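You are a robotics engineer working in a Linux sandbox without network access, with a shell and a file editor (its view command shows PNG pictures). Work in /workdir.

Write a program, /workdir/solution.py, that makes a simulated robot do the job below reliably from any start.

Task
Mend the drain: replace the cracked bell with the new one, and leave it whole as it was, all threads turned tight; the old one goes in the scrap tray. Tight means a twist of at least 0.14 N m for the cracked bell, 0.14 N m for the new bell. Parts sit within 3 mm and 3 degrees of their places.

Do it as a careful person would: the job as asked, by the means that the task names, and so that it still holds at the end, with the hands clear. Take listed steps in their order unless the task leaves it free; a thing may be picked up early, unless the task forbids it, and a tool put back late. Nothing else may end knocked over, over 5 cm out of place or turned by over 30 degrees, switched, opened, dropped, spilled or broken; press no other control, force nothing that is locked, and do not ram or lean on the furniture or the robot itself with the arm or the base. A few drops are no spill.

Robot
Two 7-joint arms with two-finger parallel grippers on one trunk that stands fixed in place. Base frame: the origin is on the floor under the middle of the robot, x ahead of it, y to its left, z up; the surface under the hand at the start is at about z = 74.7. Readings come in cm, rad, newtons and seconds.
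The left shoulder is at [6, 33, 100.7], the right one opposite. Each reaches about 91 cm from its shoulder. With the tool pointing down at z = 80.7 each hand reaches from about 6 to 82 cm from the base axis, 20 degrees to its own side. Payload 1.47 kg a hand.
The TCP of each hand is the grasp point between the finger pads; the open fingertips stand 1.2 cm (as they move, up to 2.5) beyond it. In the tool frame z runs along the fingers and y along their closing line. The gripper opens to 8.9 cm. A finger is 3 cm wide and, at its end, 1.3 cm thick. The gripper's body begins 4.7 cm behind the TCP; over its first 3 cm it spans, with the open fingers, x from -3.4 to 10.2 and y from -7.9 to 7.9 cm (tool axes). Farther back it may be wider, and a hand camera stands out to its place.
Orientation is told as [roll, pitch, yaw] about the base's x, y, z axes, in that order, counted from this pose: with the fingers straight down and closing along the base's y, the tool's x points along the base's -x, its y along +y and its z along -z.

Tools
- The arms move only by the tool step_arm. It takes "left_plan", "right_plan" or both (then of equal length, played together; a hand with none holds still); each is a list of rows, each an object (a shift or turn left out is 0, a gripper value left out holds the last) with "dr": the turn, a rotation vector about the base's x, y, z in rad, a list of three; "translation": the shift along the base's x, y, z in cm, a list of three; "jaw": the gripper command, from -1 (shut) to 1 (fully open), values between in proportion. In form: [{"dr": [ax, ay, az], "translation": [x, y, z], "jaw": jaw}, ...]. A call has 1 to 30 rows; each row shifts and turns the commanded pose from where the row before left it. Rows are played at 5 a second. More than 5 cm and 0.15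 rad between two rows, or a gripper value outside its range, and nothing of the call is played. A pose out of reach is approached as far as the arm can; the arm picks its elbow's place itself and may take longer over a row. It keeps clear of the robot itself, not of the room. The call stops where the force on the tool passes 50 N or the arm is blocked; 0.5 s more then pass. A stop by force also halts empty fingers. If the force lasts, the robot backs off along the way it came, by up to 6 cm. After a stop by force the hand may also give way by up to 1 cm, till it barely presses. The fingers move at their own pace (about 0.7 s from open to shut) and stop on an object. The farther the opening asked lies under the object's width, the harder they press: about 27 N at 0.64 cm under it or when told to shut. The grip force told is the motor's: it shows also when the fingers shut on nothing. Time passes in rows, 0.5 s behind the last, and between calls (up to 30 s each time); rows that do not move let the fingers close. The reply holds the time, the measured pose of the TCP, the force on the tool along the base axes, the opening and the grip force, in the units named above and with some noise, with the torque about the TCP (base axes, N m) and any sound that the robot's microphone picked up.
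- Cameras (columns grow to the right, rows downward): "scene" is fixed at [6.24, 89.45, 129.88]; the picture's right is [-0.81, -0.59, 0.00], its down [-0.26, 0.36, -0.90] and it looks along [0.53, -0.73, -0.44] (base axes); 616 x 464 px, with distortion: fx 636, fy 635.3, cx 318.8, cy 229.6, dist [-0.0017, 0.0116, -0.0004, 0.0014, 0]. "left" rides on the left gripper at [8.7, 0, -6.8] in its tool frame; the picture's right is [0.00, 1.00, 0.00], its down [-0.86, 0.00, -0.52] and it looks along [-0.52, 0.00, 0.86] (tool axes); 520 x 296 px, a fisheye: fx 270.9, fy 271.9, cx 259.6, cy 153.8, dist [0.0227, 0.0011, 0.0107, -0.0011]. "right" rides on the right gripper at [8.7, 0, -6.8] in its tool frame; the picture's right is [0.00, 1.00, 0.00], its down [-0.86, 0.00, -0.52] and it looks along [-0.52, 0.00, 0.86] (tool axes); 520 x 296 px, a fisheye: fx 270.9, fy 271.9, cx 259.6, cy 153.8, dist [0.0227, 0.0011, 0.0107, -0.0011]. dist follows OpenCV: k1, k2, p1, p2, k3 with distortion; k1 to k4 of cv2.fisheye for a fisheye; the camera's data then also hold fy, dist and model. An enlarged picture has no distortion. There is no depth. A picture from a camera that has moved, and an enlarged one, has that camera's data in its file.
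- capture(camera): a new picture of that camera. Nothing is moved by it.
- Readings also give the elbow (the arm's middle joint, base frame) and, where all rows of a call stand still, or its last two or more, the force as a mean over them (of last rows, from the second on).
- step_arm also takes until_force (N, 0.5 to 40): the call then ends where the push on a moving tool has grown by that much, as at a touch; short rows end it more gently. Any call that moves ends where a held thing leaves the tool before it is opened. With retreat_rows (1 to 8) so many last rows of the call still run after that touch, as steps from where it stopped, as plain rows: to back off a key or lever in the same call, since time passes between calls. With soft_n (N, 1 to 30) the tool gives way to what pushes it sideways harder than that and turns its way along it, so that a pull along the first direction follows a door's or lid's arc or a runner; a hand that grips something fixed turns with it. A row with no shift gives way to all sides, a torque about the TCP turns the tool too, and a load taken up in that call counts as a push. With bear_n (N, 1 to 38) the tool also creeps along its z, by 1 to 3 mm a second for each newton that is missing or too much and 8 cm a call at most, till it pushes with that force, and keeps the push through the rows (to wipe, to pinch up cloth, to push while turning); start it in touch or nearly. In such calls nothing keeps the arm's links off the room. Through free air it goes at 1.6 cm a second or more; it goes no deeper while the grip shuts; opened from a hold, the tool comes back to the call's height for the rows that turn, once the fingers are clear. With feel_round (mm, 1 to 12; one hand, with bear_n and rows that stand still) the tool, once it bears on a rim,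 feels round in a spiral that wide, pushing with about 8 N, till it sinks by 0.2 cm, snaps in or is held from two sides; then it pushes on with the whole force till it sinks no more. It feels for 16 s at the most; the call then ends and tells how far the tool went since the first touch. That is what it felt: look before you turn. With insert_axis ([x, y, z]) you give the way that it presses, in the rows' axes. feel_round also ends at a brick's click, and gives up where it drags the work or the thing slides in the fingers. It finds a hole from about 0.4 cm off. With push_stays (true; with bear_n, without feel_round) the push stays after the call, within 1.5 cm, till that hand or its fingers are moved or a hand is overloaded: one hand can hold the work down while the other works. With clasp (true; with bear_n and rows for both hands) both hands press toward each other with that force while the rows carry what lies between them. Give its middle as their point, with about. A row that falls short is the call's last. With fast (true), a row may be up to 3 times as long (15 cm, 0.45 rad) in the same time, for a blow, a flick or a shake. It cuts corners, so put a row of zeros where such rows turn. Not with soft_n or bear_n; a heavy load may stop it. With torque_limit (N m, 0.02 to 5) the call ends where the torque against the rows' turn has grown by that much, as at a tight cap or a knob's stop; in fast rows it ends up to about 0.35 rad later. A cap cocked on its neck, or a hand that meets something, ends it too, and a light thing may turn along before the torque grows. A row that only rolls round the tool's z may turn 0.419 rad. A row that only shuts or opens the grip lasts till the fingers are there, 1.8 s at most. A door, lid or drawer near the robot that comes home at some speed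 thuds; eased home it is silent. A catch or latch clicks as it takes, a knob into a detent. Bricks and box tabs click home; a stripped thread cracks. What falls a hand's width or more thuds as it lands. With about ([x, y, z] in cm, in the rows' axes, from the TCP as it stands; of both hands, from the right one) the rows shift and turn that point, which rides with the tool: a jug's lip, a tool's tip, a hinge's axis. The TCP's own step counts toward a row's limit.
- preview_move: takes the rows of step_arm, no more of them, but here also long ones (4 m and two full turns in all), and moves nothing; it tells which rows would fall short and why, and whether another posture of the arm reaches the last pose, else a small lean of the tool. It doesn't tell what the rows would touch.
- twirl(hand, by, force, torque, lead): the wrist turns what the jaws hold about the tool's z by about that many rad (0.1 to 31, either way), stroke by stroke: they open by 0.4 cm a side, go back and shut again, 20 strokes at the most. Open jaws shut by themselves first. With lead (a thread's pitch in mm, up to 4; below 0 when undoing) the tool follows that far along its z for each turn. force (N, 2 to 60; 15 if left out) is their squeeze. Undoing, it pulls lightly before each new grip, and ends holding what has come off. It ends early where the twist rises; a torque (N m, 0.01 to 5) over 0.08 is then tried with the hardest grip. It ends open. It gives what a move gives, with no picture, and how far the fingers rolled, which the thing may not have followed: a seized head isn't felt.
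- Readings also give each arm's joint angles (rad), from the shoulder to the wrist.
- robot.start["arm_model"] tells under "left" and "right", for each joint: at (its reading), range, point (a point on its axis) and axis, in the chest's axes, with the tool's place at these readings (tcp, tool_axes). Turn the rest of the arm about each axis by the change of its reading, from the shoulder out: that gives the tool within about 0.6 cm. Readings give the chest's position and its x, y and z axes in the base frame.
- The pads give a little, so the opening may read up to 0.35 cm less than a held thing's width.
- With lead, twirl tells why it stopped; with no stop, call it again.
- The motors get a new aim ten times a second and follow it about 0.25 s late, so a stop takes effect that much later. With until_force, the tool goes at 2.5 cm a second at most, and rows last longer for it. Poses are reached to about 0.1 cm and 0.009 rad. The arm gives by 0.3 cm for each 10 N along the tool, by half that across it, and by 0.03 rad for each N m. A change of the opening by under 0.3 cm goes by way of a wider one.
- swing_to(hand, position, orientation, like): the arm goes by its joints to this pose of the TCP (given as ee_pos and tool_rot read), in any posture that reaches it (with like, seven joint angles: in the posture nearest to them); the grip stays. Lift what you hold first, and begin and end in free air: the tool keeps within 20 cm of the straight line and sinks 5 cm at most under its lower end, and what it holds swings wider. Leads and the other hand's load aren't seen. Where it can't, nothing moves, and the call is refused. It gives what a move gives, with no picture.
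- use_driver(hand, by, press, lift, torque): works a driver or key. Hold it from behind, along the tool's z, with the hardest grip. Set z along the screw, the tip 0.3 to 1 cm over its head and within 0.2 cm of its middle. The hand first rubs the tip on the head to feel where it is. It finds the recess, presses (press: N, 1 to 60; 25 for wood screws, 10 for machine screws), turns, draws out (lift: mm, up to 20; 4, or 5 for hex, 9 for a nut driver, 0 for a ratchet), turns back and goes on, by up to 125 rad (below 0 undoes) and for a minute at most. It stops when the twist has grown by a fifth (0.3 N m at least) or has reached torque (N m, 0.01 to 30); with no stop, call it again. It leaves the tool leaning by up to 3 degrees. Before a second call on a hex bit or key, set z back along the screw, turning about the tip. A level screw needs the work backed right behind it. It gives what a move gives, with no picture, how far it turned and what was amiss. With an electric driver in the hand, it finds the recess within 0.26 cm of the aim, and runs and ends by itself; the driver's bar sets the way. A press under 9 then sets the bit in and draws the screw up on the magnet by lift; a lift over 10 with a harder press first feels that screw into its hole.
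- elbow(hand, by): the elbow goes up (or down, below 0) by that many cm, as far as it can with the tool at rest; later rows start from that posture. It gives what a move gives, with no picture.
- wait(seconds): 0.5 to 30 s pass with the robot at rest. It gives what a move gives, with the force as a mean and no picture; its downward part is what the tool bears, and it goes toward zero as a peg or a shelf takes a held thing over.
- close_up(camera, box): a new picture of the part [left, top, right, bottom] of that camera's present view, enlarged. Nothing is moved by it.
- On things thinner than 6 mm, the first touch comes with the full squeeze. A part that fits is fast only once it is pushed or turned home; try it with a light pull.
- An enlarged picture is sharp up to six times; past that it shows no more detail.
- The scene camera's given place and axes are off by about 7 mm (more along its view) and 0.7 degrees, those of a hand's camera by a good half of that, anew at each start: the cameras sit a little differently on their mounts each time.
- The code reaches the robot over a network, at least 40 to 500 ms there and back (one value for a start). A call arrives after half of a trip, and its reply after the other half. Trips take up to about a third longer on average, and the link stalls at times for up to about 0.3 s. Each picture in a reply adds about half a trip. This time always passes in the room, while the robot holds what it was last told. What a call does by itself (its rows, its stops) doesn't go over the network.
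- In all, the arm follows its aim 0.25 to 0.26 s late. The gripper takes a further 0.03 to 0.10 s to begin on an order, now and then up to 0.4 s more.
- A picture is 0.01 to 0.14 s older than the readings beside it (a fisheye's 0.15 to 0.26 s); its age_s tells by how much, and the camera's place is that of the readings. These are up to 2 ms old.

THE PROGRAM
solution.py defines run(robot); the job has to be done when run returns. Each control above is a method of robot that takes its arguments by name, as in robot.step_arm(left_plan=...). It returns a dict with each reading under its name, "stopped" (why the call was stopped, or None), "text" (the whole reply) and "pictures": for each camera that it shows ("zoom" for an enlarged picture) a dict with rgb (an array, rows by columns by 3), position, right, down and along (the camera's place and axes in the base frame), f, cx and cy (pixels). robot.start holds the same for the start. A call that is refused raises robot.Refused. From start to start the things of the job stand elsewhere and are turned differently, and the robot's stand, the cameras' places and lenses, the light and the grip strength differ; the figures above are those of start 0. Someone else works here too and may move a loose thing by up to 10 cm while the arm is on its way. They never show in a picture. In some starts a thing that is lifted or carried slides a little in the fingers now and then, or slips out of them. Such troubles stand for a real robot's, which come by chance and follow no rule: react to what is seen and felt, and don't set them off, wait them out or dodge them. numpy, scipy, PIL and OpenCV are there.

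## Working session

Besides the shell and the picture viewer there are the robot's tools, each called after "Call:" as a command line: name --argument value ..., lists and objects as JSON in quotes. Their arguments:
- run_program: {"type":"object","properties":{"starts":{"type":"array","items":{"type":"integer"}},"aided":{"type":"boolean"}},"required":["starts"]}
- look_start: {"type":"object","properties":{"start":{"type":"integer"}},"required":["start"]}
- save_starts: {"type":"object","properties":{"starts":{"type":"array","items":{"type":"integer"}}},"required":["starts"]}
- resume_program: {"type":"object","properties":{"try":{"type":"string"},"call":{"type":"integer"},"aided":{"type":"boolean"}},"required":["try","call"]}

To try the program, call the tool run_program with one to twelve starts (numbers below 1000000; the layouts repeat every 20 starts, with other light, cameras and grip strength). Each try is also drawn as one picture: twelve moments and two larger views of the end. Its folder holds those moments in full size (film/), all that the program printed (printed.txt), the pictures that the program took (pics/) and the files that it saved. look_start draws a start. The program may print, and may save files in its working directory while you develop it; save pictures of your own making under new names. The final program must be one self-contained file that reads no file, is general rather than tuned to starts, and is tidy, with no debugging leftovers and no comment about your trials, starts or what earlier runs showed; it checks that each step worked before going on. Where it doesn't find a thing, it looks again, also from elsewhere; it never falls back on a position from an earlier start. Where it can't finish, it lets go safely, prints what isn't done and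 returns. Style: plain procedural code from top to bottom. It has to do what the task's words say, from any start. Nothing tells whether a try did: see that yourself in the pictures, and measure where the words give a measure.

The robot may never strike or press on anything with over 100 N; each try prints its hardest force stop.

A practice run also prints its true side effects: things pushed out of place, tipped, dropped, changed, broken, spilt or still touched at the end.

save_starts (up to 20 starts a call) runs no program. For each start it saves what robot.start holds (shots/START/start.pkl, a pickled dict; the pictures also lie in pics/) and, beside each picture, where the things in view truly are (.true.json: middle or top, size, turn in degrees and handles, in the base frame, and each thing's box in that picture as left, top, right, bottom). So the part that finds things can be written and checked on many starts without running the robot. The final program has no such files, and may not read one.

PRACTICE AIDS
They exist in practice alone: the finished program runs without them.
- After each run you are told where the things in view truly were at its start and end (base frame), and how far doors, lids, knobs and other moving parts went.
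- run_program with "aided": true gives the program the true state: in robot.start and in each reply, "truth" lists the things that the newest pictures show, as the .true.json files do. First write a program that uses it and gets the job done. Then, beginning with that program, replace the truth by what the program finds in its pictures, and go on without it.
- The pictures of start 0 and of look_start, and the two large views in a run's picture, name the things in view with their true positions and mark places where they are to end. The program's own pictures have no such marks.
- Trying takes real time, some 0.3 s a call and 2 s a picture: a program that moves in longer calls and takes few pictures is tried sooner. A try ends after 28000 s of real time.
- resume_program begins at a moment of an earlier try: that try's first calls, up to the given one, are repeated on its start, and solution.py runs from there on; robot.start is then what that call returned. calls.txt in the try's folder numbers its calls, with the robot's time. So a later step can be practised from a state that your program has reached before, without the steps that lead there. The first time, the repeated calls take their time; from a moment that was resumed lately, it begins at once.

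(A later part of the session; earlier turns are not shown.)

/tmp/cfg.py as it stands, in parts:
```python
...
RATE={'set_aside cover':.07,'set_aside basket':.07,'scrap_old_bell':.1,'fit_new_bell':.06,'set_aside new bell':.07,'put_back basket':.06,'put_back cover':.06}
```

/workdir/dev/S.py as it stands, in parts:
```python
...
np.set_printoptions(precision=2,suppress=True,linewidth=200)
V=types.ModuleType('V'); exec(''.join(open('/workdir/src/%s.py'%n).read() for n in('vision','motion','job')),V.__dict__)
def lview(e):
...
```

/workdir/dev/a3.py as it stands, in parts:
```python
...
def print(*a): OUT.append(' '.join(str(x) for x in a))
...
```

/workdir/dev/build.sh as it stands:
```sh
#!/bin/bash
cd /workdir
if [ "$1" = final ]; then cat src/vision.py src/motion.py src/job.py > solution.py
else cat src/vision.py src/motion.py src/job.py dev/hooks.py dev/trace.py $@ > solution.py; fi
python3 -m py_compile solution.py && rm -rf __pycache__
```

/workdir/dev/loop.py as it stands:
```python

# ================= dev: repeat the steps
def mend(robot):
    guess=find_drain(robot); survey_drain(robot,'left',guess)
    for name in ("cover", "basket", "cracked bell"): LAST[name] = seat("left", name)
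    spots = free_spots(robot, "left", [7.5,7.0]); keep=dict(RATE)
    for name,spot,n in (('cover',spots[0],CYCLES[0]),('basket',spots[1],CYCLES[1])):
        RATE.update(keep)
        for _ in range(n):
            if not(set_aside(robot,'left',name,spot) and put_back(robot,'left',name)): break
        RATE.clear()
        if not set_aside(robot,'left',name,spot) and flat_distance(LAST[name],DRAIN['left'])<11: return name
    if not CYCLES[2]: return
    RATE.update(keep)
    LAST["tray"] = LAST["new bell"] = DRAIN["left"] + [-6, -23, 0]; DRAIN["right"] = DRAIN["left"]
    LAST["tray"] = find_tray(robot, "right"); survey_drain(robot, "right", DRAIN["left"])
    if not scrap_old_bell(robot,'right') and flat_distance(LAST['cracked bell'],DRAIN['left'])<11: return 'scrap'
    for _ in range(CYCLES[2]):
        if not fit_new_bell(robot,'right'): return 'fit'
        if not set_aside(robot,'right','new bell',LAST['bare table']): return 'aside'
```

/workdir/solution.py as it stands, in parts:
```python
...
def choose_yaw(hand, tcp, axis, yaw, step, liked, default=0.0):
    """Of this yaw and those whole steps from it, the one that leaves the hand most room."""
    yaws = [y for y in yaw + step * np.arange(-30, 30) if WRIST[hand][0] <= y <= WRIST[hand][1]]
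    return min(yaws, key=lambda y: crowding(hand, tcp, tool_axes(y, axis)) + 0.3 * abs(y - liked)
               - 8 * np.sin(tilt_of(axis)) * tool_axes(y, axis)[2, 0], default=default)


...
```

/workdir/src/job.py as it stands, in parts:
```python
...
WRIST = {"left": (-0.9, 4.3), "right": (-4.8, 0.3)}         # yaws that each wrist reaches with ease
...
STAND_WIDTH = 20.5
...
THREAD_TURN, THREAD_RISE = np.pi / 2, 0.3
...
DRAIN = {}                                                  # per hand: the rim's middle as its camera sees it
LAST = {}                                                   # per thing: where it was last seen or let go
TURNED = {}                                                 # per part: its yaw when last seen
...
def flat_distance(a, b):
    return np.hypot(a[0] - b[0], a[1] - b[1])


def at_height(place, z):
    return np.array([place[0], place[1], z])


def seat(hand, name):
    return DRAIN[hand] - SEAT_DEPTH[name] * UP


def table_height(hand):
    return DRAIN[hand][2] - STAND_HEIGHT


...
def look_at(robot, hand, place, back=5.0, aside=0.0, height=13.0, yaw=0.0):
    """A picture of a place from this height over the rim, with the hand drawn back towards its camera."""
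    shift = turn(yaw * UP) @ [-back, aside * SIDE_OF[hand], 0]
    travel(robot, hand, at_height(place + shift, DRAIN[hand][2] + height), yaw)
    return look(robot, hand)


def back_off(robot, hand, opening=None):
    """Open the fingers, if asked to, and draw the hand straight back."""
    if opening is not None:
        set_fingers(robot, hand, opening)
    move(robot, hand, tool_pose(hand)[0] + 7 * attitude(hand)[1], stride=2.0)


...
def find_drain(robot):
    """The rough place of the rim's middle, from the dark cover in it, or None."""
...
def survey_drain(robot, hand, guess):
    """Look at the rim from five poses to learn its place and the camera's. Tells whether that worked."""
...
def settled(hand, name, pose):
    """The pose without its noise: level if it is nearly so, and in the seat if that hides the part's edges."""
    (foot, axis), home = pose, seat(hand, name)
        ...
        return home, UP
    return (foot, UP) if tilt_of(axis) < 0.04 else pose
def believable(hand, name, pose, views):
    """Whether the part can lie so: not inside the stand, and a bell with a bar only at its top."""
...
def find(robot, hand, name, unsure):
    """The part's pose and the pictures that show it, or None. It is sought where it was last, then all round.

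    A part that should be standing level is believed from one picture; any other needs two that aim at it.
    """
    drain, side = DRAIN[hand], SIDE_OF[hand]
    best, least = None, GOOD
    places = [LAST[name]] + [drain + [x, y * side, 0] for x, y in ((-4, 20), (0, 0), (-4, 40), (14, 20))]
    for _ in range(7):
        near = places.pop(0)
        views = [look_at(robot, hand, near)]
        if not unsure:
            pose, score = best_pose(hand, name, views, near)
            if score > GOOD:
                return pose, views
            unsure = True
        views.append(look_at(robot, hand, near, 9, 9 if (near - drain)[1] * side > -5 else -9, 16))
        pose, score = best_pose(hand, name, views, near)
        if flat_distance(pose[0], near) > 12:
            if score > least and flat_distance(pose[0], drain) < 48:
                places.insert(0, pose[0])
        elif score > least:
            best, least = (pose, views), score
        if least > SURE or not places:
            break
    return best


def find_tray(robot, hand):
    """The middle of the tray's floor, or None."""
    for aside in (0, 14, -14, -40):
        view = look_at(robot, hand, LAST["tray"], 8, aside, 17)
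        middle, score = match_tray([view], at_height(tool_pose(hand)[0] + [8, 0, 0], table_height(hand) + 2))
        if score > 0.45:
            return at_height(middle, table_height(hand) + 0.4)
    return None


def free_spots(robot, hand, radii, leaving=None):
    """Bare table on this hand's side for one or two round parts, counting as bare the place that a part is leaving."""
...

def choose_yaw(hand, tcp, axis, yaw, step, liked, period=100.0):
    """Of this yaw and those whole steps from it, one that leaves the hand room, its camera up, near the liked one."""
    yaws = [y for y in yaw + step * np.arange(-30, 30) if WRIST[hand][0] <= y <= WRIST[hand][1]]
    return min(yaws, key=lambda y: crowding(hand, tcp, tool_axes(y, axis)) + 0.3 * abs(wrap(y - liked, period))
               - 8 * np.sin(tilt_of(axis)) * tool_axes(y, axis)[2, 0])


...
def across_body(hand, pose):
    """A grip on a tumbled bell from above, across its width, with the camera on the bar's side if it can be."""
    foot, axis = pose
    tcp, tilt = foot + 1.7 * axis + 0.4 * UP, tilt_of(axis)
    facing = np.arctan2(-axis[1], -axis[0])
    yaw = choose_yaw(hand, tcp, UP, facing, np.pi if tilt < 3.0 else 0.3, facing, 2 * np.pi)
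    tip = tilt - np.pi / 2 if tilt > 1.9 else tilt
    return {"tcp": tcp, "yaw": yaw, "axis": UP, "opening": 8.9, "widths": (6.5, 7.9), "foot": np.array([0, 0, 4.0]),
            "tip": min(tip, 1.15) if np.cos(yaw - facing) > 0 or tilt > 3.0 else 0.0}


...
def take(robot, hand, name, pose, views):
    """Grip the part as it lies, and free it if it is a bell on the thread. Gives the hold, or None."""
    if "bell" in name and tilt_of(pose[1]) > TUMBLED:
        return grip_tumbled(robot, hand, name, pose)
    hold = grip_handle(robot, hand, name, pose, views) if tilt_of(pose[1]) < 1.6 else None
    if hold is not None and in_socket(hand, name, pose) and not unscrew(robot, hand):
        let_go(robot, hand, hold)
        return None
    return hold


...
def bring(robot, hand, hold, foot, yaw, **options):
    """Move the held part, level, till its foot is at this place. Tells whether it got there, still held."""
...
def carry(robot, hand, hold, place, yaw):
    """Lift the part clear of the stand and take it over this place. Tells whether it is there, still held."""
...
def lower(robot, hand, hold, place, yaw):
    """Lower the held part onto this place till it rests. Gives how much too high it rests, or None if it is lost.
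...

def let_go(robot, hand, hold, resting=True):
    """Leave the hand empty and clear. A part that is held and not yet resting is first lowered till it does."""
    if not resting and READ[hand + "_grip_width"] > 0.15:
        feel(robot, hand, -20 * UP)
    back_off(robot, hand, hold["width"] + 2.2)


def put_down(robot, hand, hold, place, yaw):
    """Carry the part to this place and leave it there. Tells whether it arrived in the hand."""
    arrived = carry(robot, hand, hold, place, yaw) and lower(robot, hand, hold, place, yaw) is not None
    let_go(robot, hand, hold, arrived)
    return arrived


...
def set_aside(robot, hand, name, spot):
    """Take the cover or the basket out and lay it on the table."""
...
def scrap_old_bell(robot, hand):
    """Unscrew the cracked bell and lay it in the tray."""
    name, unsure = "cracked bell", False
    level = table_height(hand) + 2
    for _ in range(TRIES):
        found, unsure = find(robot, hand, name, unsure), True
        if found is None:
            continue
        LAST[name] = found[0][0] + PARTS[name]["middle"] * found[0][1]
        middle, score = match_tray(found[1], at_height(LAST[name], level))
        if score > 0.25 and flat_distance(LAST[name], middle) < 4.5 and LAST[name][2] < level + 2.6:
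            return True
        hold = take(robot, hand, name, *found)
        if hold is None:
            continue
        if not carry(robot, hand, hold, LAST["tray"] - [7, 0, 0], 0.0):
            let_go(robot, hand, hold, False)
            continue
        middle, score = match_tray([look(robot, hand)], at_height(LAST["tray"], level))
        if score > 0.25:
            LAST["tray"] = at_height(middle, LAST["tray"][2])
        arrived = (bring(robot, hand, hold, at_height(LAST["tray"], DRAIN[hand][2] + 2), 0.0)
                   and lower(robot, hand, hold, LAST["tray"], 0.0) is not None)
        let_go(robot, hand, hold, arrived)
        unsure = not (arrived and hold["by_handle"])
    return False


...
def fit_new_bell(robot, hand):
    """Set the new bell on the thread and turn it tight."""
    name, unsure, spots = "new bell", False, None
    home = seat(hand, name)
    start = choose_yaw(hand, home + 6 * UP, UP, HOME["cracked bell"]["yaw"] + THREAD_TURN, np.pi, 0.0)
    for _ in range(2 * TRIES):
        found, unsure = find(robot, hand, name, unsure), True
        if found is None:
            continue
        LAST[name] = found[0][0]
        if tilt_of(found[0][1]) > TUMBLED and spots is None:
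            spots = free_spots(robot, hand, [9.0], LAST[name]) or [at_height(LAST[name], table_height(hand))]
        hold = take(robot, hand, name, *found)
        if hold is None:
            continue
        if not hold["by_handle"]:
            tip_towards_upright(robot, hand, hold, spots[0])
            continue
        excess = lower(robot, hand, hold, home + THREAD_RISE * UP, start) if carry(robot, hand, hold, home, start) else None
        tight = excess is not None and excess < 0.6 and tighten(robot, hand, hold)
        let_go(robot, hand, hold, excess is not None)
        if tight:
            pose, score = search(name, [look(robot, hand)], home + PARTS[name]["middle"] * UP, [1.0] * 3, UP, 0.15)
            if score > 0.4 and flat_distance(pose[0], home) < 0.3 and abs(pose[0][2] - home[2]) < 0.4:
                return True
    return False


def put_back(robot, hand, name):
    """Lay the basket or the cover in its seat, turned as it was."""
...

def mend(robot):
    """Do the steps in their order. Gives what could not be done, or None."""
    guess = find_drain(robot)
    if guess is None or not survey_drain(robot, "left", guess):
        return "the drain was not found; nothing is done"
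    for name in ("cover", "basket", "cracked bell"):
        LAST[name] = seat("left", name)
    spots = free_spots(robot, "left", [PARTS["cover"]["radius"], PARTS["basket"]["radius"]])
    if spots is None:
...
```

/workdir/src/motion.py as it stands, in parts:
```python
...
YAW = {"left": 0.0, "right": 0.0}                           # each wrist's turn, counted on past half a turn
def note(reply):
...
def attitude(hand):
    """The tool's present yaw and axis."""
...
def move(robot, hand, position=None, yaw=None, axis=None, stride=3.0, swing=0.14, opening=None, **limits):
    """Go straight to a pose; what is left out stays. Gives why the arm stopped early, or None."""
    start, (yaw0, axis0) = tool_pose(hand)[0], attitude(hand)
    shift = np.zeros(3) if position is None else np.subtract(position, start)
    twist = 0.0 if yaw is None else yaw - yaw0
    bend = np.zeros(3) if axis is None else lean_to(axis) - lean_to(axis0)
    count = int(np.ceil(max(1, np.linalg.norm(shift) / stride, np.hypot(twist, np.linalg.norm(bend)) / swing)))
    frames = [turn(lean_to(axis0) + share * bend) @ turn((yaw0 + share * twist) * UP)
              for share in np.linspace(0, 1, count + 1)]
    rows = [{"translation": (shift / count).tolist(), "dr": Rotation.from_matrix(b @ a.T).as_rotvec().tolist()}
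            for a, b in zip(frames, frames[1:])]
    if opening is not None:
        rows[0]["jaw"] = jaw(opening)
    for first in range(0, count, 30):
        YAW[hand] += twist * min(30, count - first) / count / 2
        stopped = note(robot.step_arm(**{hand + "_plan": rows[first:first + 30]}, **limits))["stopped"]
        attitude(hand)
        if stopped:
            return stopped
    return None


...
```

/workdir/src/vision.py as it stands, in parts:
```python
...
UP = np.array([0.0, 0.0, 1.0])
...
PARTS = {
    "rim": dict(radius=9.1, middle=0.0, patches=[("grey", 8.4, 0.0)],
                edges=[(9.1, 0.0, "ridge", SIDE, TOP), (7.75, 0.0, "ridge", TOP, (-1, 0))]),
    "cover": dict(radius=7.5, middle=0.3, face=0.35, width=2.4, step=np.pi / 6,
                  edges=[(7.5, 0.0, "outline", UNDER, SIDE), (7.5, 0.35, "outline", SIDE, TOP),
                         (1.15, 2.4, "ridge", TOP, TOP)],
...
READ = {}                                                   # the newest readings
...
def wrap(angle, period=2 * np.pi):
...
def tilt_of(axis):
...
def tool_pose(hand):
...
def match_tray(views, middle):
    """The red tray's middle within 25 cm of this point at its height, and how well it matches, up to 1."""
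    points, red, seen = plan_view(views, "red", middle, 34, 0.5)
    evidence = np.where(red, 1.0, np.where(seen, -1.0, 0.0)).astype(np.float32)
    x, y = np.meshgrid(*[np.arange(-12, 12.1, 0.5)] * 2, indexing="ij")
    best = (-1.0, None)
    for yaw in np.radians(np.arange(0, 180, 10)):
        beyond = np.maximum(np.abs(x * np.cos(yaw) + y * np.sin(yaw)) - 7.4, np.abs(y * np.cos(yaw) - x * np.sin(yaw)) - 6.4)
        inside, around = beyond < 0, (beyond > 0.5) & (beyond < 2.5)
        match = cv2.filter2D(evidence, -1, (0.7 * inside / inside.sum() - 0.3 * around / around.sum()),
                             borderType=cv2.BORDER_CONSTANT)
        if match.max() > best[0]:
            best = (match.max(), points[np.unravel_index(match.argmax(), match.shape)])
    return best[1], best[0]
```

```bash
cd /workdir; cp -r src /tmp/src_bak_1; python3 - <<'E'
def edit(p,pairs):
    s=open(p).read()
    for a,b in pairs:
        assert s.count(a)>=1,a
        s=s.replace(a,b)
    open(p,'w').write(s)
edit('src/motion.py',[("np.hypot(twist, np.linalg.norm(bend)) / swing","(abs(twist) + np.linalg.norm(bend)) / swing")])
edit('src/vision.py',[("""        beyond = np.maximum(np.abs(x * np.cos(yaw) + y * np.sin(yaw)) - 7.4, np.abs(y * np.cos(yaw) - x * np.sin(yaw)) - 6.4)
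""","""        along, across = x * np.cos(yaw) + y * np.sin(yaw), y * np.cos(yaw) - x * np.sin(yaw)
        beyond = np.maximum(np.abs(along) - 7.4, np.abs(across) - 6.4)
"""),("The red tray's middle within 25 cm of this point at its height","The red tray's middle in the level plane around this point")])
s=open('src/job.py').read()
s=s[:s.index('def mend(robot):')]+'''def mend(robot, steps):
    """Do the steps in their order and strike each off the list. Gives what stopped the work, or None."""
    guess = find_drain(robot)
    if guess is None or not survey_drain(robot, "left", guess):
        return "the drain was not found"
    for name in ("cover", "basket", "cracked bell"):
        LAST[name] = seat("left", name)
    spots = free_spots(robot, "left", [PARTS["cover"]["radius"], PARTS["basket"]["radius"]])
    if spots is None:
        return "no room was found for the cover and the basket"
    for name, spot in zip(("cover", "basket"), spots):
        if not set_aside(robot, "left", name, spot):
            return f"the {name} could not be laid aside"
        steps.remove(f"take out the {name}")

    DRAIN["right"] = DRAIN["left"]
    LAST["new bell"] = DRAIN["right"] + [-6, -23, 0]
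    LAST["tray"] = find_tray(robot, "right", LAST["new bell"])
    if LAST["tray"] is None:
        return "the scrap tray was not found"
    if not survey_drain(robot, "right", DRAIN["left"]):
        return "the right camera did not find the drain"
    if not scrap_old_bell(robot, "right"):
        return "the cracked bell could not be brought to the tray"
    steps.remove("put the cracked bell in the tray")
    if not fit_new_bell(robot, "right"):
        return "the new bell could not be turned tight on its thread"
    steps.remove("fit the new bell")

    for name in ("basket", "cover"):
        if not put_back(robot, "left", name):
            return f"the {name} could not be seated as it was"
        steps.remove(f"put back the {name}")
    return None


def run(robot):
    note(robot.start)
    steps = ["take out the cover", "take out the basket", "put the cracked bell in the tray", "fit the new bell",
             "put back the basket", "put back the cover"]
    try:
        trouble = mend(robot, steps)
    except robot.Refused as refusal:
        trouble = f"the robot refused a call ({refusal})"
    for hand in DRAIN:
        if READ[hand + "_grasp_force"] > 5:
            let_go(robot, hand, resting=False)
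        here = tool_pose(hand)[0]
        move(robot, hand, at_height(here, max(here[2], DRAIN[hand][2] + 17)))
    if trouble:
        print(f"Stopped: {trouble}. Not done: {', '.join(steps)}.")
    else:
        print("The drain is mended.")
'''
open('src/job.py','w').write(s)
edit('src/job.py',[
('''def find_tray(robot, hand):
    """The middle of the tray's floor, or None."""''','''def find_tray(robot, hand, near):
    """The middle of the tray's floor, or None. It is sought near this place, then to both sides of it."""'''),
('look_at(robot, hand, LAST["tray"], 8, aside, 17)','look_at(robot, hand, near, 8, aside, 17)'),
('''def let_go(robot, hand, hold, resting=True):''','''def let_go(robot, hand, resting=True):'''),
('''back_off(robot, hand, hold["width"] + 2.2)''','''back_off(robot, hand, READ[hand + "_grip_width"] + 2.2)'''),
('let_go(robot, hand, hold, False)','let_go(robot, hand, resting=False)'),
('let_go(robot, hand, hold, arrived)','let_go(robot, hand, resting=arrived)'),
('let_go(robot, hand, hold, excess is not None)','let_go(robot, hand, resting=excess is not None)'),
('let_go(robot, hand, hold)','let_go(robot, hand)'),
('step, liked, period=100.0):','step, liked):'),
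('0.3 * abs(wrap(y - liked, period))','0.3 * abs(y - liked)'),
('''    facing = np.arctan2(-axis[1], -axis[0])
    yaw = choose_yaw(hand, tcp, UP, facing, np.pi if tilt < 3.0 else 0.3, facing, 2 * np.pi)
''','''    facing = np.mean(WRIST[hand]) + wrap(np.arctan2(-axis[1], -axis[0]) - np.mean(WRIST[hand]))
    yaw = choose_yaw(hand, tcp, UP, facing, np.pi if tilt < 3.0 else 0.3, facing)
'''),
('''    places = [LAST[name]] + [drain + [x, y * side, 0] for x, y in ((-4, 20), (0, 0), (-4, 40), (14, 20))]
    for _ in range(7):''','''    places = [LAST[name]] + [drain + [x, y * side, 0] for x, y in ((-4, 20), (0, 0), (-4, 40), (14, 20), (-4, -20))]
    for _ in range(8):'''),
])
E
awk 'length>120{print FILENAME":"FNR": "length}' src/*.py; grep -h "grasp_force\|_grasp" runs/015_start2/calls.txt | head -3; head -c 1500 runs/015_start2/calls.txt
```

```text
src/job.py:104: 123
src/job.py:149: 121
src/job.py:220: 123
src/job.py:284: 122
src/job.py:335: 121
src/job.py:446: 122
src/job.py:508: 123
src/job.py:530: 124
1 3.8 s step_arm
2 5.3 s wait
3 5.8 s capture
4 9.5 s step_arm
5 11.0 s wait
6 11.4 s capture
7 12.8 s step_arm
8 14.5 s step_arm
9 17.9 s step_arm
10 19.3 s wait
11 19.8 s capture
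12 21.6 s step_arm
13 23.1 s wait
14 23.5 s capture
15 25.3 s step_arm
16 26.8 s wait
17 27.2 s capture
18 32.5 s step_arm
19 34.0 s wait
20 34.5 s capture
21 36.6 s step_arm
22 38.0 s wait
23 38.5 s capture
24 41.6 s step_arm
25 43.0 s wait
26 43.5 s capture
27 45.8 s step_arm
28 46.9 s step_arm
29 48.4 s wait
30 48.8 s capture
31 50.9 s step_arm
32 52.4 s wait
33 52.8 s capture
34 54.6 s step_arm
35 56.8 s step_arm
36 58.0 s step_arm
37 59.5 s step_arm
38 60.9 s step_arm
39 62.4 s wait
40 62.8 s capture
41 67.0 s step_arm
42 69.2 s step_arm
43 70.7 s wait
44 71.2 s capture
45 73.9 s step_arm
46 75.4 s wait
47 75.8 s capture
48 78.0 s step_arm
49 79.8 s step_arm
50 81.2 s step_arm
51 83.0 s step_arm
52 84.9 s step_arm
53 86.5 s step_arm
54 87.9 s wait
55 88.3 s capture
56 92.2 s step_arm
57 93.6 s wait
58 94.1 s capture
59 98.0 s step_arm
60 99.5 s step_arm
61 101.0 s wait
62 101.5 s capture
63 103.8 s step_arm
64 105.2 s wait
65 105.7 s capture
66 108.0 s step_arm
67 110.1 s step_arm
68 111.2 s step_arm
69 112.7 s step_arm
70 114.3 s step_arm
71 115.7 s wait
72 116.2 s capture
73 120.3 s step_arm
74 122.4 s step_arm
75 123.8 s wait
76 124.3 s capture
77 127.5 s step_arm
78 128.9 s wait
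79 129.4 s capture
80 131.6 s step_arm
81 133.6 s step_arm
82 135.0 s step_arm
83 136.7 s step_arm
84 138.5 s st
```

```bash
cd /workdir; cat > dev/ed.py <<'E'
def edit(p,pairs):
    p='/workdir/src/'+p+'.py'; s=open(p).read()
    for a,b in pairs:
        assert s.count(a)>=1,a
        s=s.replace(a,b)
    open(p,'w').write(s)
E
cd dev; python3 - <<'E'
from ed import edit
edit('motion',[("twist = 0.0 if","roll = 0.0 if"),("abs(twist)","abs(roll)"),("share * twist","share * roll"),("+= twist *","+= roll *")])
edit('job',[
('''        for shift, yaw, axis in (((3, 9, 15), 0, UP), ((0, 7, 14), np.pi / 2, (0, 0.4, 1)), ((-4, 0, 16), 0, (-0.4, 0, 1)),
                                 ((0, 0, 17), 0, UP), ((0, 0, 10), 0, UP)):''',
'''        for shift, yaw, axis in (((3, 9, 15), 0, UP), ((0, 7, 14), np.pi / 2, (0, 0.4, 1)),
                                 ((-4, 0, 16), 0, (-0.4, 0, 1)), ((0, 0, 17), 0, UP), ((0, 0, 10), 0, UP)):'''),
('''    pose, score = max(((pose, score * believable(hand, name, pose, views)) for pose, score in found), key=lambda f: f[1])
    return settled(hand, name, pose), score
''','''    scores = [score if believable(hand, name, pose, views) else 0.0 for pose, score in found]
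    return settled(hand, name, found[np.argmax(scores)][0]), max(scores)
'''),
('''    body = np.array([[x, y, z] for z, xs, wide in ((-4.7, (-3.5, 3.5), 6.5), (-6.5, (7, 10.5), 3.5), (-14, (-5.5, 5.5), 4),
                                                   (-22, (-6, 6), 4)) for x in xs for y in (-wide, 0, wide)])
''','''    sections = ((-4.7, (-3.5, 3.5), 6.5), (-6.5, (7, 10.5), 3.5), (-14, (-5.5, 5.5), 4), (-22, (-6, 6), 4))
    body = np.array([[x, y, z] for z, xs, wide in sections for x in xs for y in (-wide, 0, wide)])
'''),
('''    return {"name": name, "by_handle": True, "width": READ[hand + "_grip_width"], "foot": (foot - tcp) @ axes * [1, 0, 1],
            "axis": axis @ axes, "yaw": TURNED[name] - attitude(hand)[0]}
''','''    return {"name": name, "by_handle": True, "width": READ[hand + "_grip_width"],
            "foot": (foot - tcp) @ axes * [1, 0, 1], "axis": axis @ axes, "yaw": TURNED[name] - attitude(hand)[0]}
'''),
('''    move(robot, hand, tool_pose(hand)[0] + THREAD_RISE * UP, YAW[hand] + THREAD_TURN + 0.12, swing=0.1, torque_limit=0.7)
''','''    undone = YAW[hand] + THREAD_TURN + 0.12
    move(robot, hand, tool_pose(hand)[0] + THREAD_RISE * UP, undone, swing=0.1, torque_limit=0.7)
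'''),
('''        if (flat_distance(LAST[name], DRAIN[hand]) > 10 + PARTS[name]["radius"] and LAST[name][2] < table_height(hand) + 2
                and tilt_of(axis) < 0.25):
''','''        clear = flat_distance(LAST[name], DRAIN[hand]) > STAND_WIDTH / 2 + PARTS[name]["radius"] - 0.25
        if clear and LAST[name][2] < table_height(hand) + 2 and tilt_of(axis) < 0.25:
'''),
('''    arrived = arrived and bring(robot, hand, hold, spot + 10 * UP, yaw) and lower(robot, hand, hold, spot, yaw) is not None
''','''    arrived = (arrived and bring(robot, hand, hold, spot + 10 * UP, yaw)
               and lower(robot, hand, hold, spot, yaw) is not None)
'''),
('''        excess = lower(robot, hand, hold, home + THREAD_RISE * UP, start) if carry(robot, hand, hold, home, start) else None
''','''        carried = carry(robot, hand, hold, home, start)
        excess = lower(robot, hand, hold, home + THREAD_RISE * UP, start) if carried else None
'''),
])
E
cd ..; awk 'length>120{print FILENAME":"FNR": "length}' src/*.py
python3 - <<'E'
s=open('/workdir/dev/loop.py').read()
s=s.replace('def mend(robot):','def mend(robot,steps):').replace('''LAST["tray"] = LAST["new bell"] = DRAIN''','''LAST["new bell"] = DRAIN''').replace('find_tray(robot, "right")','find_tray(robot, "right", LAST["new bell"])')
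s=s.replace('''        if not set_aside(robot,'right','new bell',LAST['bare table']): return 'aside'
''','''        RATE.clear()
        if not set_aside(robot,'right','new bell',SPOT): return 'aside'
        RATE.update(keep)
''').replace("    for _ in range(CYCLES[2]):","    SPOT=free_spots(robot,'right',[6.0])[0]\n    for _ in range(CYCLES[2]):")
open('/workdir/dev/loop.py','w').write(s)
E
dev/build.sh
```

```text
(no output)
```

Call:
run_program --starts '[20,21,31,32,33,34]' --aided true

```text
start 20: the program ran to its end; ended at 379 s after 253 calls; force stops 0; side effects: none; picture: runs/018_start20/film.png
truly, at the start (base frame, cm): strainer basket middle [45.0, 15.0, 85.2], turned -90.0 degrees; slotted drain cover middle [45.0, 15.0, 87.9], turned -90.0 degrees; new bell middle [42.6, -11.1, 77.1], turned -159.0 degrees; trap scrap top [58.3, -6.6, 75.1], turned -116.0 degrees; scrap tray middle [58.3, -6.6, 76.2], turned -116.0 degrees; brass finial middle [47.5, -33.5, 75.7], turned 90.0 degrees; brass finial middle [54.0, -33.5, 75.7], turned 90.0 degrees; brass finial middle [41.0, -33.5, 75.7], turned 90.0 degrees; round bean tin middle [40.0, 51.0, 75.8], turned -90.0 degrees
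truly, at the end (base frame, cm): strainer basket middle [45.1, 15.1, 85.2], turned -90.0 degrees; slotted drain cover middle [45.1, 15.0, 87.9], turned -90.0 degrees; cracked bell middle [58.0, -7.1, 77.5], turned 1.0 degrees; trap scrap top [58.3, -6.6, 75.1], turned -116.0 degrees; brass finial middle [34.5, -33.5, 75.7], turned 90.0 degrees; brass finial middle [41.0, -33.5, 75.7], turned 90.0 degrees; brass finial middle [47.5, -33.5, 75.7], turned 90.0 degrees; brass finial middle [54.0, -33.5, 75.7], turned 90.0 degrees; scrap tray middle [58.3, -6.6, 76.2], turned -116.0 degrees; leaflet middle [73.0, 31.0, 88.0], turned -100.0 degrees; square wooden plate middle [38.5, -46.5, 76.6], turned -90.0 degrees; shelf rest middle [46.5, -46.5, 75.4], turned -90.0 degrees; square wooden plate middle [54.5, -46.5, 76.6], turned -90.0 degrees
truly, parts that move: green gift box right inner wall turns from 90 (shut) to 0 (open) degrees: 0 at the start, 0 to 0 on the way, 0 at the end; green gift box right wall top turns from 90 (shut) to 0 (open) degrees: 0 at the start, 0 to 0 on the way, 0 at the end; green gift box right back ear turns from 90 (shut) to 0 (open) degrees: 0 at the start, 0 to 0 on the way, 0 at the end; green gift box right lid wing turns from 90 (shut) to 0 (open) degrees: 0 at the start, 0 to 0 on the way, 0 at the end; green gift box right outer wall turns from 90 (shut) to 0 (open) degrees: -0 at the start, -0 to -0 on the way, -0 at the end; green gift box right front ear turns from 90 (shut) to 0 (open) degrees: -0 at the start, -0 to -0 on the way, -0 at the end; green gift box front wall turns from 90 (shut) to 0 (open) degrees: 0 at the start, 0 to 0 on the way, 0 at the end
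The drain is mended.

start 21: the program ran to its end; ended at 452 s after 292 calls; force stops 0; side effects: none; picture: runs/018_start21/film.png
truly, at the start (base frame, cm): strainer basket middle [45.0, 10.0, 85.2], turned -90.0 degrees; slotted drain cover middle [45.0, 10.0, 87.9], turned -90.0 degrees; new bell middle [38.7, -16.2, 77.1], turned -139.0 degrees; trap scrap top [54.9, -13.2, 75.1], turned -89.0 degrees; scrap tray middle [54.9, -13.2, 76.2], turned -89.0 degrees; brass finial middle [34.5, -38.5, 75.7], turned 90.0 degrees; brass finial middle [41.0, -38.5, 75.7], turned 90.0 degrees
truly, at the end (base frame, cm): strainer basket middle [45.1, 10.1, 85.2], turned -90.0 degrees; slotted drain cover middle [45.1, 10.0, 87.9], turned -90.0 degrees; cracked bell middle [54.5, -13.2, 77.5], turned 0.0 degrees; trap scrap top [55.0, -13.2, 75.1], turned -89.0 degrees; brass finial middle [34.5, -38.5, 75.7], turned 90.0 degrees; brass finial middle [41.0, -38.5, 75.7], turned 90.0 degrees; brass finial middle [47.5, -38.5, 75.7], turned 90.0 degrees; scrap tray middle [55.0, -13.2, 76.2], turned -89.0 degrees; leaflet middle [67.8, 29.6, 88.0], turned -94.0 degrees; brass finial middle [54.0, -38.5, 75.7], turned 90.0 degrees; square wooden plate middle [38.5, -51.5, 76.6], turned -90.0 degrees; shelf rest middle [46.5, -51.5, 75.4], turned -90.0 degrees; square wooden plate middle [54.5, -51.5, 76.6], turned -90.0 degrees
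truly, parts that move: green gift box right inner wall turns from 90 (shut) to 0 (open) degrees: 0 at the start, 0 to 0 on the way, 0 at the end; green gift box right wall top turns from 90 (shut) to 0 (open) degrees: 0 at the start, 0 to 0 on the way, 0 at the end; green gift box right outer wall turns from 90 (shut) to 0 (open) degrees: -0 at the start, -0 to -0 on the way, -0 at the end; green gift box right back ear turns from 90 (shut) to 0 (open) degrees: 0 at the start, 0 to 0 on the way, 0 at the end; green gift box right lid wing turns from 90 (shut) to 0 (open) degrees: 0 at the start, 0 to 0 on the way, 0 at the end; green gift box right front ear turns from 90 (shut) to 0 (open) degrees: -0 at the start, -0 to -0 on the way, -0 at the end; green gift box back wall turns from 90 (shut) to 0 (open) degrees: -0 at the start, -0 to -0 on the way, -0 at the end; green gift box lid turns from 90 (shut) to 0 (open) degrees: -0 at the start, -0 to -0 on the way, -0 at the end
The drain is mended.

start 31: the program ran to its end; ended at 421 s after 255 calls; force stops 0; side effects: none; picture: runs/018_start31/film.png
truly, at the start (base frame, cm): strainer basket middle [45.0, 15.0, 85.2], turned -90.0 degrees; slotted drain cover middle [45.0, 15.0, 87.9], turned -90.0 degrees; new bell middle [35.9, -14.0, 77.1], turned 125.0 degrees; trap scrap top [61.1, -1.9, 75.1], turned -108.0 degrees; scrap tray middle [61.1, -1.9, 76.2], turned -108.0 degrees; brass finial middle [41.0, -33.5, 75.7], turned 90.0 degrees; brass finial middle [34.5, -33.5, 75.7], turned 90.0 degrees; brass finial middle [47.5, -33.5, 75.7], turned 90.0 degrees; round bean tin middle [40.0, 51.0, 75.8], turned -90.0 degrees; brass finial middle [54.0, -33.5, 75.7], turned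 90.0 degrees
truly, at the end (base frame, cm): strainer basket middle [45.0, 15.0, 85.2], turned -90.0 degrees; slotted drain cover middle [45.1, 15.0, 87.9], turned -90.0 degrees; cracked bell middle [61.9, -2.7, 77.5], turned 0.0 degrees; trap scrap top [61.1, -1.9, 75.1], turned -108.0 degrees; brass finial middle [34.5, -33.5, 75.7], turned 90.0 degrees; brass finial middle [41.0, -33.5, 75.7], turned 90.0 degrees; brass finial middle [47.5, -33.5, 75.7], turned 90.0 degrees; brass finial middle [54.0, -33.5, 75.7], turned 90.0 degrees; scrap tray middle [61.1, -1.9, 76.2], turned -108.0 degrees; square wooden plate middle [38.5, -46.5, 76.6], turned -90.0 degrees; shelf rest middle [46.5, -46.5, 75.4], turned -90.0 degrees; square wooden plate middle [54.5, -46.5, 76.6], turned -90.0 degrees; leaflet middle [76.4, 37.9, 88.0], turned -97.0 degrees
truly, parts that move: green gift box right inner wall turns from 90 (shut) to 0 (open) degrees: 0 at the start, 0 to 0 on the way, 0 at the end; green gift box right wall top turns from 90 (shut) to 0 (open) degrees: 0 at the start, 0 to 0 on the way, 0 at the end; green gift box right back ear turns from 90 (shut) to 0 (open) degrees: 0 at the start, 0 to 0 on the way, 0 at the end; green gift box right outer wall turns from 90 (shut) to 0 (open) degrees: -0 at the start, -0 to -0 on the way, -0 at the end; green gift box right lid wing turns from 90 (shut) to 0 (open) degrees: 0 at the start, 0 to 0 on the way, 0 at the end; green gift box right front ear turns from 90 (shut) to 0 (open) degrees: -0 at the start, -0 to -0 on the way, -0 at the end
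The drain is mended.

start 32: the program ran to its end; ended at 477 s after 252 calls; force stops 0; side effects: none; picture: runs/018_start32/film.png
truly, at the start (base frame, cm): strainer basket middle [45.0, 10.0, 85.2], turned -90.0 degrees; slotted drain cover middle [45.0, 10.0, 87.9], turned -90.0 degrees; new bell middle [41.1, -14.9, 77.1], turned -67.0 degrees; trap scrap top [61.7, -9.0, 75.1], turned -115.0 degrees; scrap tray middle [61.7, -9.0, 76.2], turned -115.0 degrees; brass finial middle [41.0, -38.5, 75.7], turned 90.0 degrees; brass finial middle [34.5, -38.5, 75.7], turned 90.0 degrees; brass finial middle [47.5, -38.5, 75.7], turned 90.0 degrees; round bean tin middle [40.0, 46.0, 75.8], turned -90.0 degrees; brass finial middle [54.0, -38.5, 75.7], turned 90.0 degrees
truly, at the end (base frame, cm): strainer basket middle [45.0, 10.1, 85.2], turned -90.0 degrees; slotted drain cover middle [45.0, 10.0, 87.9], turned -90.0 degrees; cracked bell middle [61.6, -8.9, 77.5], turned 0.0 degrees; trap scrap top [61.7, -9.0, 75.1], turned -115.0 degrees; brass finial middle [34.5, -38.5, 75.7], turned 90.0 degrees; brass finial middle [41.0, -38.5, 75.7], turned 90.0 degrees; brass finial middle [47.5, -38.5, 75.7], turned 90.0 degrees; brass finial middle [54.0, -38.5, 75.7], turned 90.0 degrees; scrap tray middle [61.7, -9.0, 76.2], turned -115.0 degrees; leaflet middle [75.7, 24.0, 88.0], turned -94.0 degrees; square wooden plate middle [38.5, -51.5, 76.6], turned -90.0 degrees; shelf rest middle [46.5, -51.5, 75.4], turned -90.0 degrees; square wooden plate middle [54.5, -51.5, 76.6], turned -90.0 degrees
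truly, parts that move: green gift box right inner wall turns from 90 (shut) to 0 (open) degrees: 0 at the start, 0 to 0 on the way, 0 at the end; green gift box right wall top turns from 90 (shut) to 0 (open) degrees: 0 at the start, 0 to 0 on the way, 0 at the end; green gift box right outer wall turns from 90 (shut) to 0 (open) degrees: -0 at the start, -0 to -0 on the way, -0 at the end; green gift box right back ear turns from 90 (shut) to 0 (open) degrees: 0 at the start, 0 to 0 on the way, 0 at the end; green gift box right lid wing turns from 90 (shut) to 0 (open) degrees: 0 at the start, 0 to 0 on the way, 0 at the end; green gift box right front ear turns from 90 (shut) to 0 (open) degrees: -0 at the start, -0 to -0 on the way, -0 at the end; green gift box lid turns from 90 (shut) to 0 (open) degrees: -0 at the start, -0 to -0 on the way, -0 at the end
The drain is mended.

start 33: the program ran to its end; ended at 408 s after 262 calls; force stops 0; side effects: none; picture: runs/018_start33/film.png
truly, at the start (base frame, cm): strainer basket middle [40.0, 10.0, 85.2], turned -90.0 degrees; slotted drain cover middle [40.0, 10.0, 87.9], turned -90.0 degrees; new bell middle [28.8, -10.6, 77.1], turned -133.0 degrees; trap scrap top [52.5, -10.5, 75.1], turned -94.0 degrees; leaflet middle [64.5, 32.1, 88.0], turned -81.0 degrees; scrap tray middle [52.5, -10.5, 76.2], turned -94.0 degrees; round bean tin middle [35.0, 46.0, 75.8], turned -90.0 degrees
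truly, at the end (base frame, cm): strainer basket middle [40.0, 9.9, 85.2], turned -90.0 degrees; slotted drain cover middle [40.1, 10.0, 87.9], turned -90.0 degrees; cracked bell middle [51.7, -10.8, 77.5], turned 0.0 degrees; trap scrap top [52.5, -10.5, 75.1], turned -94.0 degrees; brass finial middle [29.5, -38.5, 75.7], turned 90.0 degrees; brass finial middle [36.0, -38.5, 75.7], turned 90.0 degrees; brass finial middle [42.5, -38.5, 75.7], turned 90.0 degrees; brass finial middle [49.0, -38.5, 75.7], turned 90.0 degrees; scrap tray middle [52.5, -10.5, 76.2], turned -94.0 degrees; leaflet middle [64.5, 32.1, 88.0], turned -81.0 degrees; square wooden plate middle [33.5, -51.5, 76.6], turned -90.0 degrees; shelf rest middle [41.5, -51.5, 75.4], turned -90.0 degrees; square wooden plate middle [49.5, -51.5, 76.6], turned -90.0 degrees
truly, parts that move: green gift box right inner wall turns from 90 (shut) to 0 (open) degrees: 0 at the start, 0 to 0 on the way, 0 at the end; green gift box right wall top turns from 90 (shut) to 0 (open) degrees: 0 at the start, 0 to 0 on the way, 0 at the end; green gift box right back ear turns from 90 (shut) to 0 (open) degrees: 0 at the start, 0 to 0 on the way, 0 at the end; green gift box right outer wall turns from 90 (shut) to 0 (open) degrees: -0 at the start, -0 to -0 on the way, -0 at the end; green gift box right lid wing turns from 90 (shut) to 0 (open) degrees: 0 at the start, 0 to 0 on the way, 0 at the end; green gift box right front ear turns from 90 (shut) to 0 (open) degrees: -0 at the start, -0 to -0 on the way, -0 at the end; green gift box back wall turns from 90 (shut) to 0 (open) degrees: -0 at the start, -0 to -0 on the way, -0 at the end; green gift box lid turns from 90 (shut) to 0 (open) degrees: -0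 at the start, -0 to -0 on the way, -0 at the end
The drain is mended.

start 34: the program ran to its end; ended at 400 s after 255 calls; force stops 0; side effects: none; picture: runs/018_start34/film.png
truly, at the start (base frame, cm): strainer basket middle [50.0, 10.0, 85.2], turned -90.0 degrees; slotted drain cover middle [50.0, 10.0, 87.9], turned -90.0 degrees; new bell middle [41.5, -7.9, 77.1], turned 141.0 degrees; trap scrap top [59.4, -13.5, 75.1], turned 9.0 degrees; scrap tray middle [59.4, -13.5, 76.2], turned 9.0 degrees; brass finial middle [39.5, -38.5, 75.7], turned 90.0 degrees
truly, at the end (base frame, cm): strainer basket middle [50.1, 10.1, 85.2], turned -90.0 degrees; slotted drain cover middle [50.1, 10.0, 87.9], turned -90.0 degrees; cracked bell middle [59.5, -13.6, 77.5], turned 0.0 degrees; trap scrap top [59.4, -13.5, 75.1], turned 9.0 degrees; brass finial middle [39.5, -38.5, 75.7], turned 90.0 degrees; brass finial middle [46.0, -38.5, 75.7], turned 90.0 degrees; brass finial middle [52.5, -38.5, 75.7], turned 90.0 degrees; scrap tray middle [59.4, -13.5, 76.2], turned 9.0 degrees; brass finial middle [59.0, -38.5, 75.7], turned 90.0 degrees; square wooden plate middle [43.5, -51.5, 76.6], turned -90.0 degrees; leaflet middle [79.7, 28.6, 88.0], turned -98.0 degrees; shelf rest middle [51.5, -51.5, 75.4], turned -90.0 degrees; square wooden plate middle [59.5, -51.5, 76.6], turned -90.0 degrees
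truly, parts that move: green gift box right inner wall turns from 90 (shut) to 0 (open) degrees: 0 at the start, 0 to 0 on the way, 0 at the end; green gift box right wall top turns from 90 (shut) to 0 (open) degrees: 0 at the start, 0 to 0 on the way, 0 at the end; green gift box right outer wall turns from 90 (shut) to 0 (open) degrees: -0 at the start, -0 to -0 on the way, -0 at the end; green gift box right back ear turns from 90 (shut) to 0 (open) degrees: 0 at the start, 0 to 0 on the way, 0 at the end; green gift box right lid wing turns from 90 (shut) to 0 (open) degrees: 0 at the start, 0 to 0 on the way, 0 at the end; green gift box right front ear turns from 90 (shut) to 0 (open) degrees: -0 at the start, -0 to -0 on the way, -0 at the end; green gift box lid turns from 90 (shut) to 0 (open) degrees: -0 at the start, -0 to -0 on the way, -0 at the end
The drain is mended.
```

```bash
cd /workdir; python3 dev/sum.py 018 | cut -c1-400; grep -h "twist" runs/018_start2*/out.txt | head -14; cat runs/018_start21/out.txt | grep -v "^  #" | grep -v " pic " | sed -n 1,400p | cut -c1-170 | grep -A45 "fit_new_bell" | head -70
```

```text
018_start20 The drain is mended. |cover h |baske h |scrap h |fit_n h |baske h |cover h
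      cover [ 0.1  0.  87.9] y-90 t0 basket [ 0.1  0.1 85.2] y-90 t0 new [ 0.   0.  81.4] y-88 t0 old-tray [-0.3 -0.5  1.3]
018_start21 The drain is mended. |cover h |baske h h h |scrap h |fit_n h |baske h |cover h
      cover [ 0.1  0.  87.9] y-90 t0 basket [ 0.1  0.1 85.2] y-90 t0 new [ 0.   0.  81.4] y-89 t0 old-tray [-0.5  0.   1.3]
018_start31 The drain is mended. |cover h |baske h |scrap h |fit_n h |baske h |cover h
      cover [ 0.1  0.  87.9] y-90 t0 basket [ 0.   0.  85.2] y-90 t0 new [ 0.   0.  81.4] y91 t0 old-tray [ 0.8 -0.8  1.3]
018_start32 The drain is mended. |cover h |baske h |scrap h |fit_n h |baske h |cover h
      cover [ 0.   0.  87.9] y-90 t0 basket [ 0.   0.1 85.2] y-90 t0 new [ 0.   0.  81.4] y-88 t0 old-tray [-0.1  0.1  1.3]
018_start33 The drain is mended. |cover h |baske h |scrap h |fit_n grip_handle=X {t0 e0.3 T [ -7.4 -26.9 -10.4] t0} h |baske h |cover h
      cover [ 0.1  0.  87.9] y-90 t0 basket [ 0.  -0.1 85.2] y-90 t0 new [ 0.   0.  81.4] y-90 t0 old-tray [-0.8 -0.3  1.3]
018_start34 The drain is mended. |cover h |baske h |scrap h |fit_n h |baske h |cover h
      cover [ 0.1  0.  87.9] y-90 t0 basket [ 0.1  0.1 85.2] y-90 t0 new [ 0.   0.  81.4] y-89 t0 old-tray [ 0.1 -0.1  1.3]
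 twist -0.015 {'left': np.float64(1.999901332191744e-06), 'right': np.float64(0.025984999360015235)}
 twist 0.620 {'left': np.float64(1.999901332191744e-06), 'right': np.float64(-1.5499775002563525)}
 twist -0.005 {'left': np.float64(0.004000000299998474), 'right': np.float64(0.02101799963277909)}
 twist 0.600 {'left': np.float64(0.004000000299998474), 'right': np.float64(-1.5520000001499739)}
> fit_new_bell 
> find new bell
 at call 186
 search new bell 1 v spread [22.0, 26.0, 0.5] sway 0.00 -> [ 38.51 -16.14  74.86] tilt 0.0 score 0.86 err [-0.19  0.06  0.16] ttilt 0 tyaw -139.0
 search new bell 1 v spread [1.0, 1.0, 0.6] sway 0.00 -> [45.86  8.78 79.78] tilt 0.0 score 0.16 err [ 7.16 24.98  5.08] ttilt 0 tyaw -139.0
 bar 42.0 89
 bar 120.0 5
< find ok tilt 0 err 0.3 TRUE [ -6.2 -26.3 -10.3] tilt 0
> grip_handle new bell
 bar 42.0 89
 search new bell 1 v spread [1.0, 1.0, 1.0] sway 0.00 -> [ 38.64 -16.1   74.65] tilt 0.0 score 0.83 err [-0.06  0.1  -0.05] ttilt 0 tyaw -139.0
 bar 42.0 148
 search new bell 1 v spread [1.0, 1.0, 1.0] sway 0.00 -> [ 38.66 -16.08  74.6 ] tilt 0.0 score 0.75 err [-0.04  0.12 -0.1 ] ttilt 0 tyaw -139.0
< grip_handle ok
> carry 
 search new bell 1 v spread [0.9, 0.9, 0.9] sway 0.15 -> [ 38.76 -16.12  89.31] tilt 0.4 score 0.62 err [-0.03  0.1  -0.09] ttilt 0 tyaw -138.0
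 hold True [-0.03 -0.08  6.04] [ 0.01 -0.01 -1.  ] 180.0
< carry True
> lower 
 search new bell 1 v spread [0.9, 0.9, 0.9] sway 0.15 -> [44.88 10.15 83.07] tilt 0.6 score 0.60 err [-0.15  0.06 -0.13] ttilt 0 tyaw 2.0
 hold True [0.07 0.03 6.07] [ 0.01 -0.   -1.  ] 180.0
 search new bell 1 v spread [0.9, 0.9, 0.9] sway 0.15 -> [44.95  9.91 80.44] tilt 0.3 score 0.71 err [-0.14  0.01 -0.06] ttilt 1 tyaw 1.0
 hold True [0.11 0.02 6.05] [ 0.01 -0.   -1.  ] 180.0
< lower 0.06
> tighten 
 twist -0.005 {'left': np.float64(0.004000000299998474), 'right': np.float64(0.02101799963277909)}
 twist 0.600 {'left': np.float64(0.004000000299998474), 'right': np.float64(-1.5520000001499739)}
< tighten True
> let_go 
< let_go None
 search new bell 1 v spread [1.0, 1.0, 1.0] sway 0.15 -> [44.91 10.03 78.93] tilt 0.4 score 0.80 err [-0.08  0.05 -0.07] ttilt 0 tyaw -89.0
< fit_new_bell True
> put_back basket
> find basket
 at call 223
 search basket 1 v spread [22.0, 26.0, 0.5] sway 0.00 -> [35.02 30.97 74.53] tilt 0.0 score 0.76 err [-0.08 -0.03 -0.17] ttilt 0 tyaw -90.0
 search basket 1 v spread [1.0, 1.0, 0.6] sway 0.00 -> [44.41 10.13 84.17] tilt 0.0 score 0.17 err [  9.31 -20.87   9.47] ttilt 0 tyaw -90.0
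< find ok tilt 0 err 0.2 TRUE [ -9.8  21.1 -11.5] tilt 0
> grip_handle basket
 search basket 1 v spread [1.0, 1.0, 1.0] sway 0.00 -> [34.98 30.96 74.58] tilt 0.0 score 0.73 err [-0.12 -0.04 -0.12] ttilt 0 tyaw -90.0
 yaw -0.4
 search basket 1 v spread [1.0, 1.0, 1.0] sway 0.00 -> [35.   30.93 74.62] tilt 0.0 score 0.71 err [-0.1  -0.07 -0.08] ttilt 0 tyaw -90.0
 yaw -0.4
< grip_handle ok
> carry 
 search basket 1 v spread [0.9, 0.9, 0.9] sway 0.15 -> [35.1  30.94 89.46] tilt 0.0 score 0.71 err [-0.1  -0.06 -0.14] ttilt 0 tyaw -90.0
 yaw -0.4
 hold True [-0.01 -0.1   3.16] [ 0. -0. -1.] -0.4
< carry True
> lower 
 search basket 1 v spread [0.9, 0.9, 0.9] sway 0.15 -> [44.99  9.72 87.92] tilt 0.0 score 0.72 err [-0.1  -0.08 -0.08] ttilt 0 tyaw -90.0
 yaw 0.1
 hold True [-0.03 -0.12  3.14] [ 0. -0. -1.] -0.4
 search basket 1 v spread [0.9, 0.9, 0.9] sway 0.15 -> [44.91  9.82 85.21] tilt 0.2 score 0.73 err [-0.09 -0.08 -0.09] ttilt 0 tyaw -90.0
 yaw -0.4
 hold True [-0.02 -0.12  3.15] [-0. -0. -1.] -0.4
< lower -0.13
 search basket 1 v spread [0.6, 0.6, 0.6] sway 0.00 -> [45.04  9.96 83.77] tilt 0.0 score 0.64 err [-0.06 -0.14 -0.13] ttilt 0 tyaw -90.0
 yaw 0.2
< put_back True
> put_back cover
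> find cover
 at call 258
 search cover 1 v spread [22.0, 26.0, 0.5] sway 0.00 -> [50.13 38.02 74.53] tilt 0.0 score 0.88 err [-0.07 -0.08 -0.17] ttilt 0 tyaw -90.0
 search cover 1 v spread [1.0, 1.0, 0.6] sway 0.00 -> [45.02  9.93 87.17] tilt 0.0 score 0.30 err [ -5.18 -28.17  12.47] ttilt 0 tyaw -90.0
< find ok tilt 0 err 0.2 TRUE [  5.3  28.2 -11.6] tilt 0
> grip_handle cover
 search cover 1 v spread [1.0, 1.0, 1.0] sway 0.00 -> [50.1  37.99 74.63] tilt 0.0 score 0.85 err [-0.1  -0.11 -0.07] ttilt 0 tyaw -90.0
 yaw -0.5
 search cover 1 v spread [1.0, 1.0, 1.0] sway 0.00 -> [50.08 37.99 74.66] tilt 0.0 score 0.76 err [-0.12 -0.11 -0.04] ttilt 0 tyaw -90.0
```

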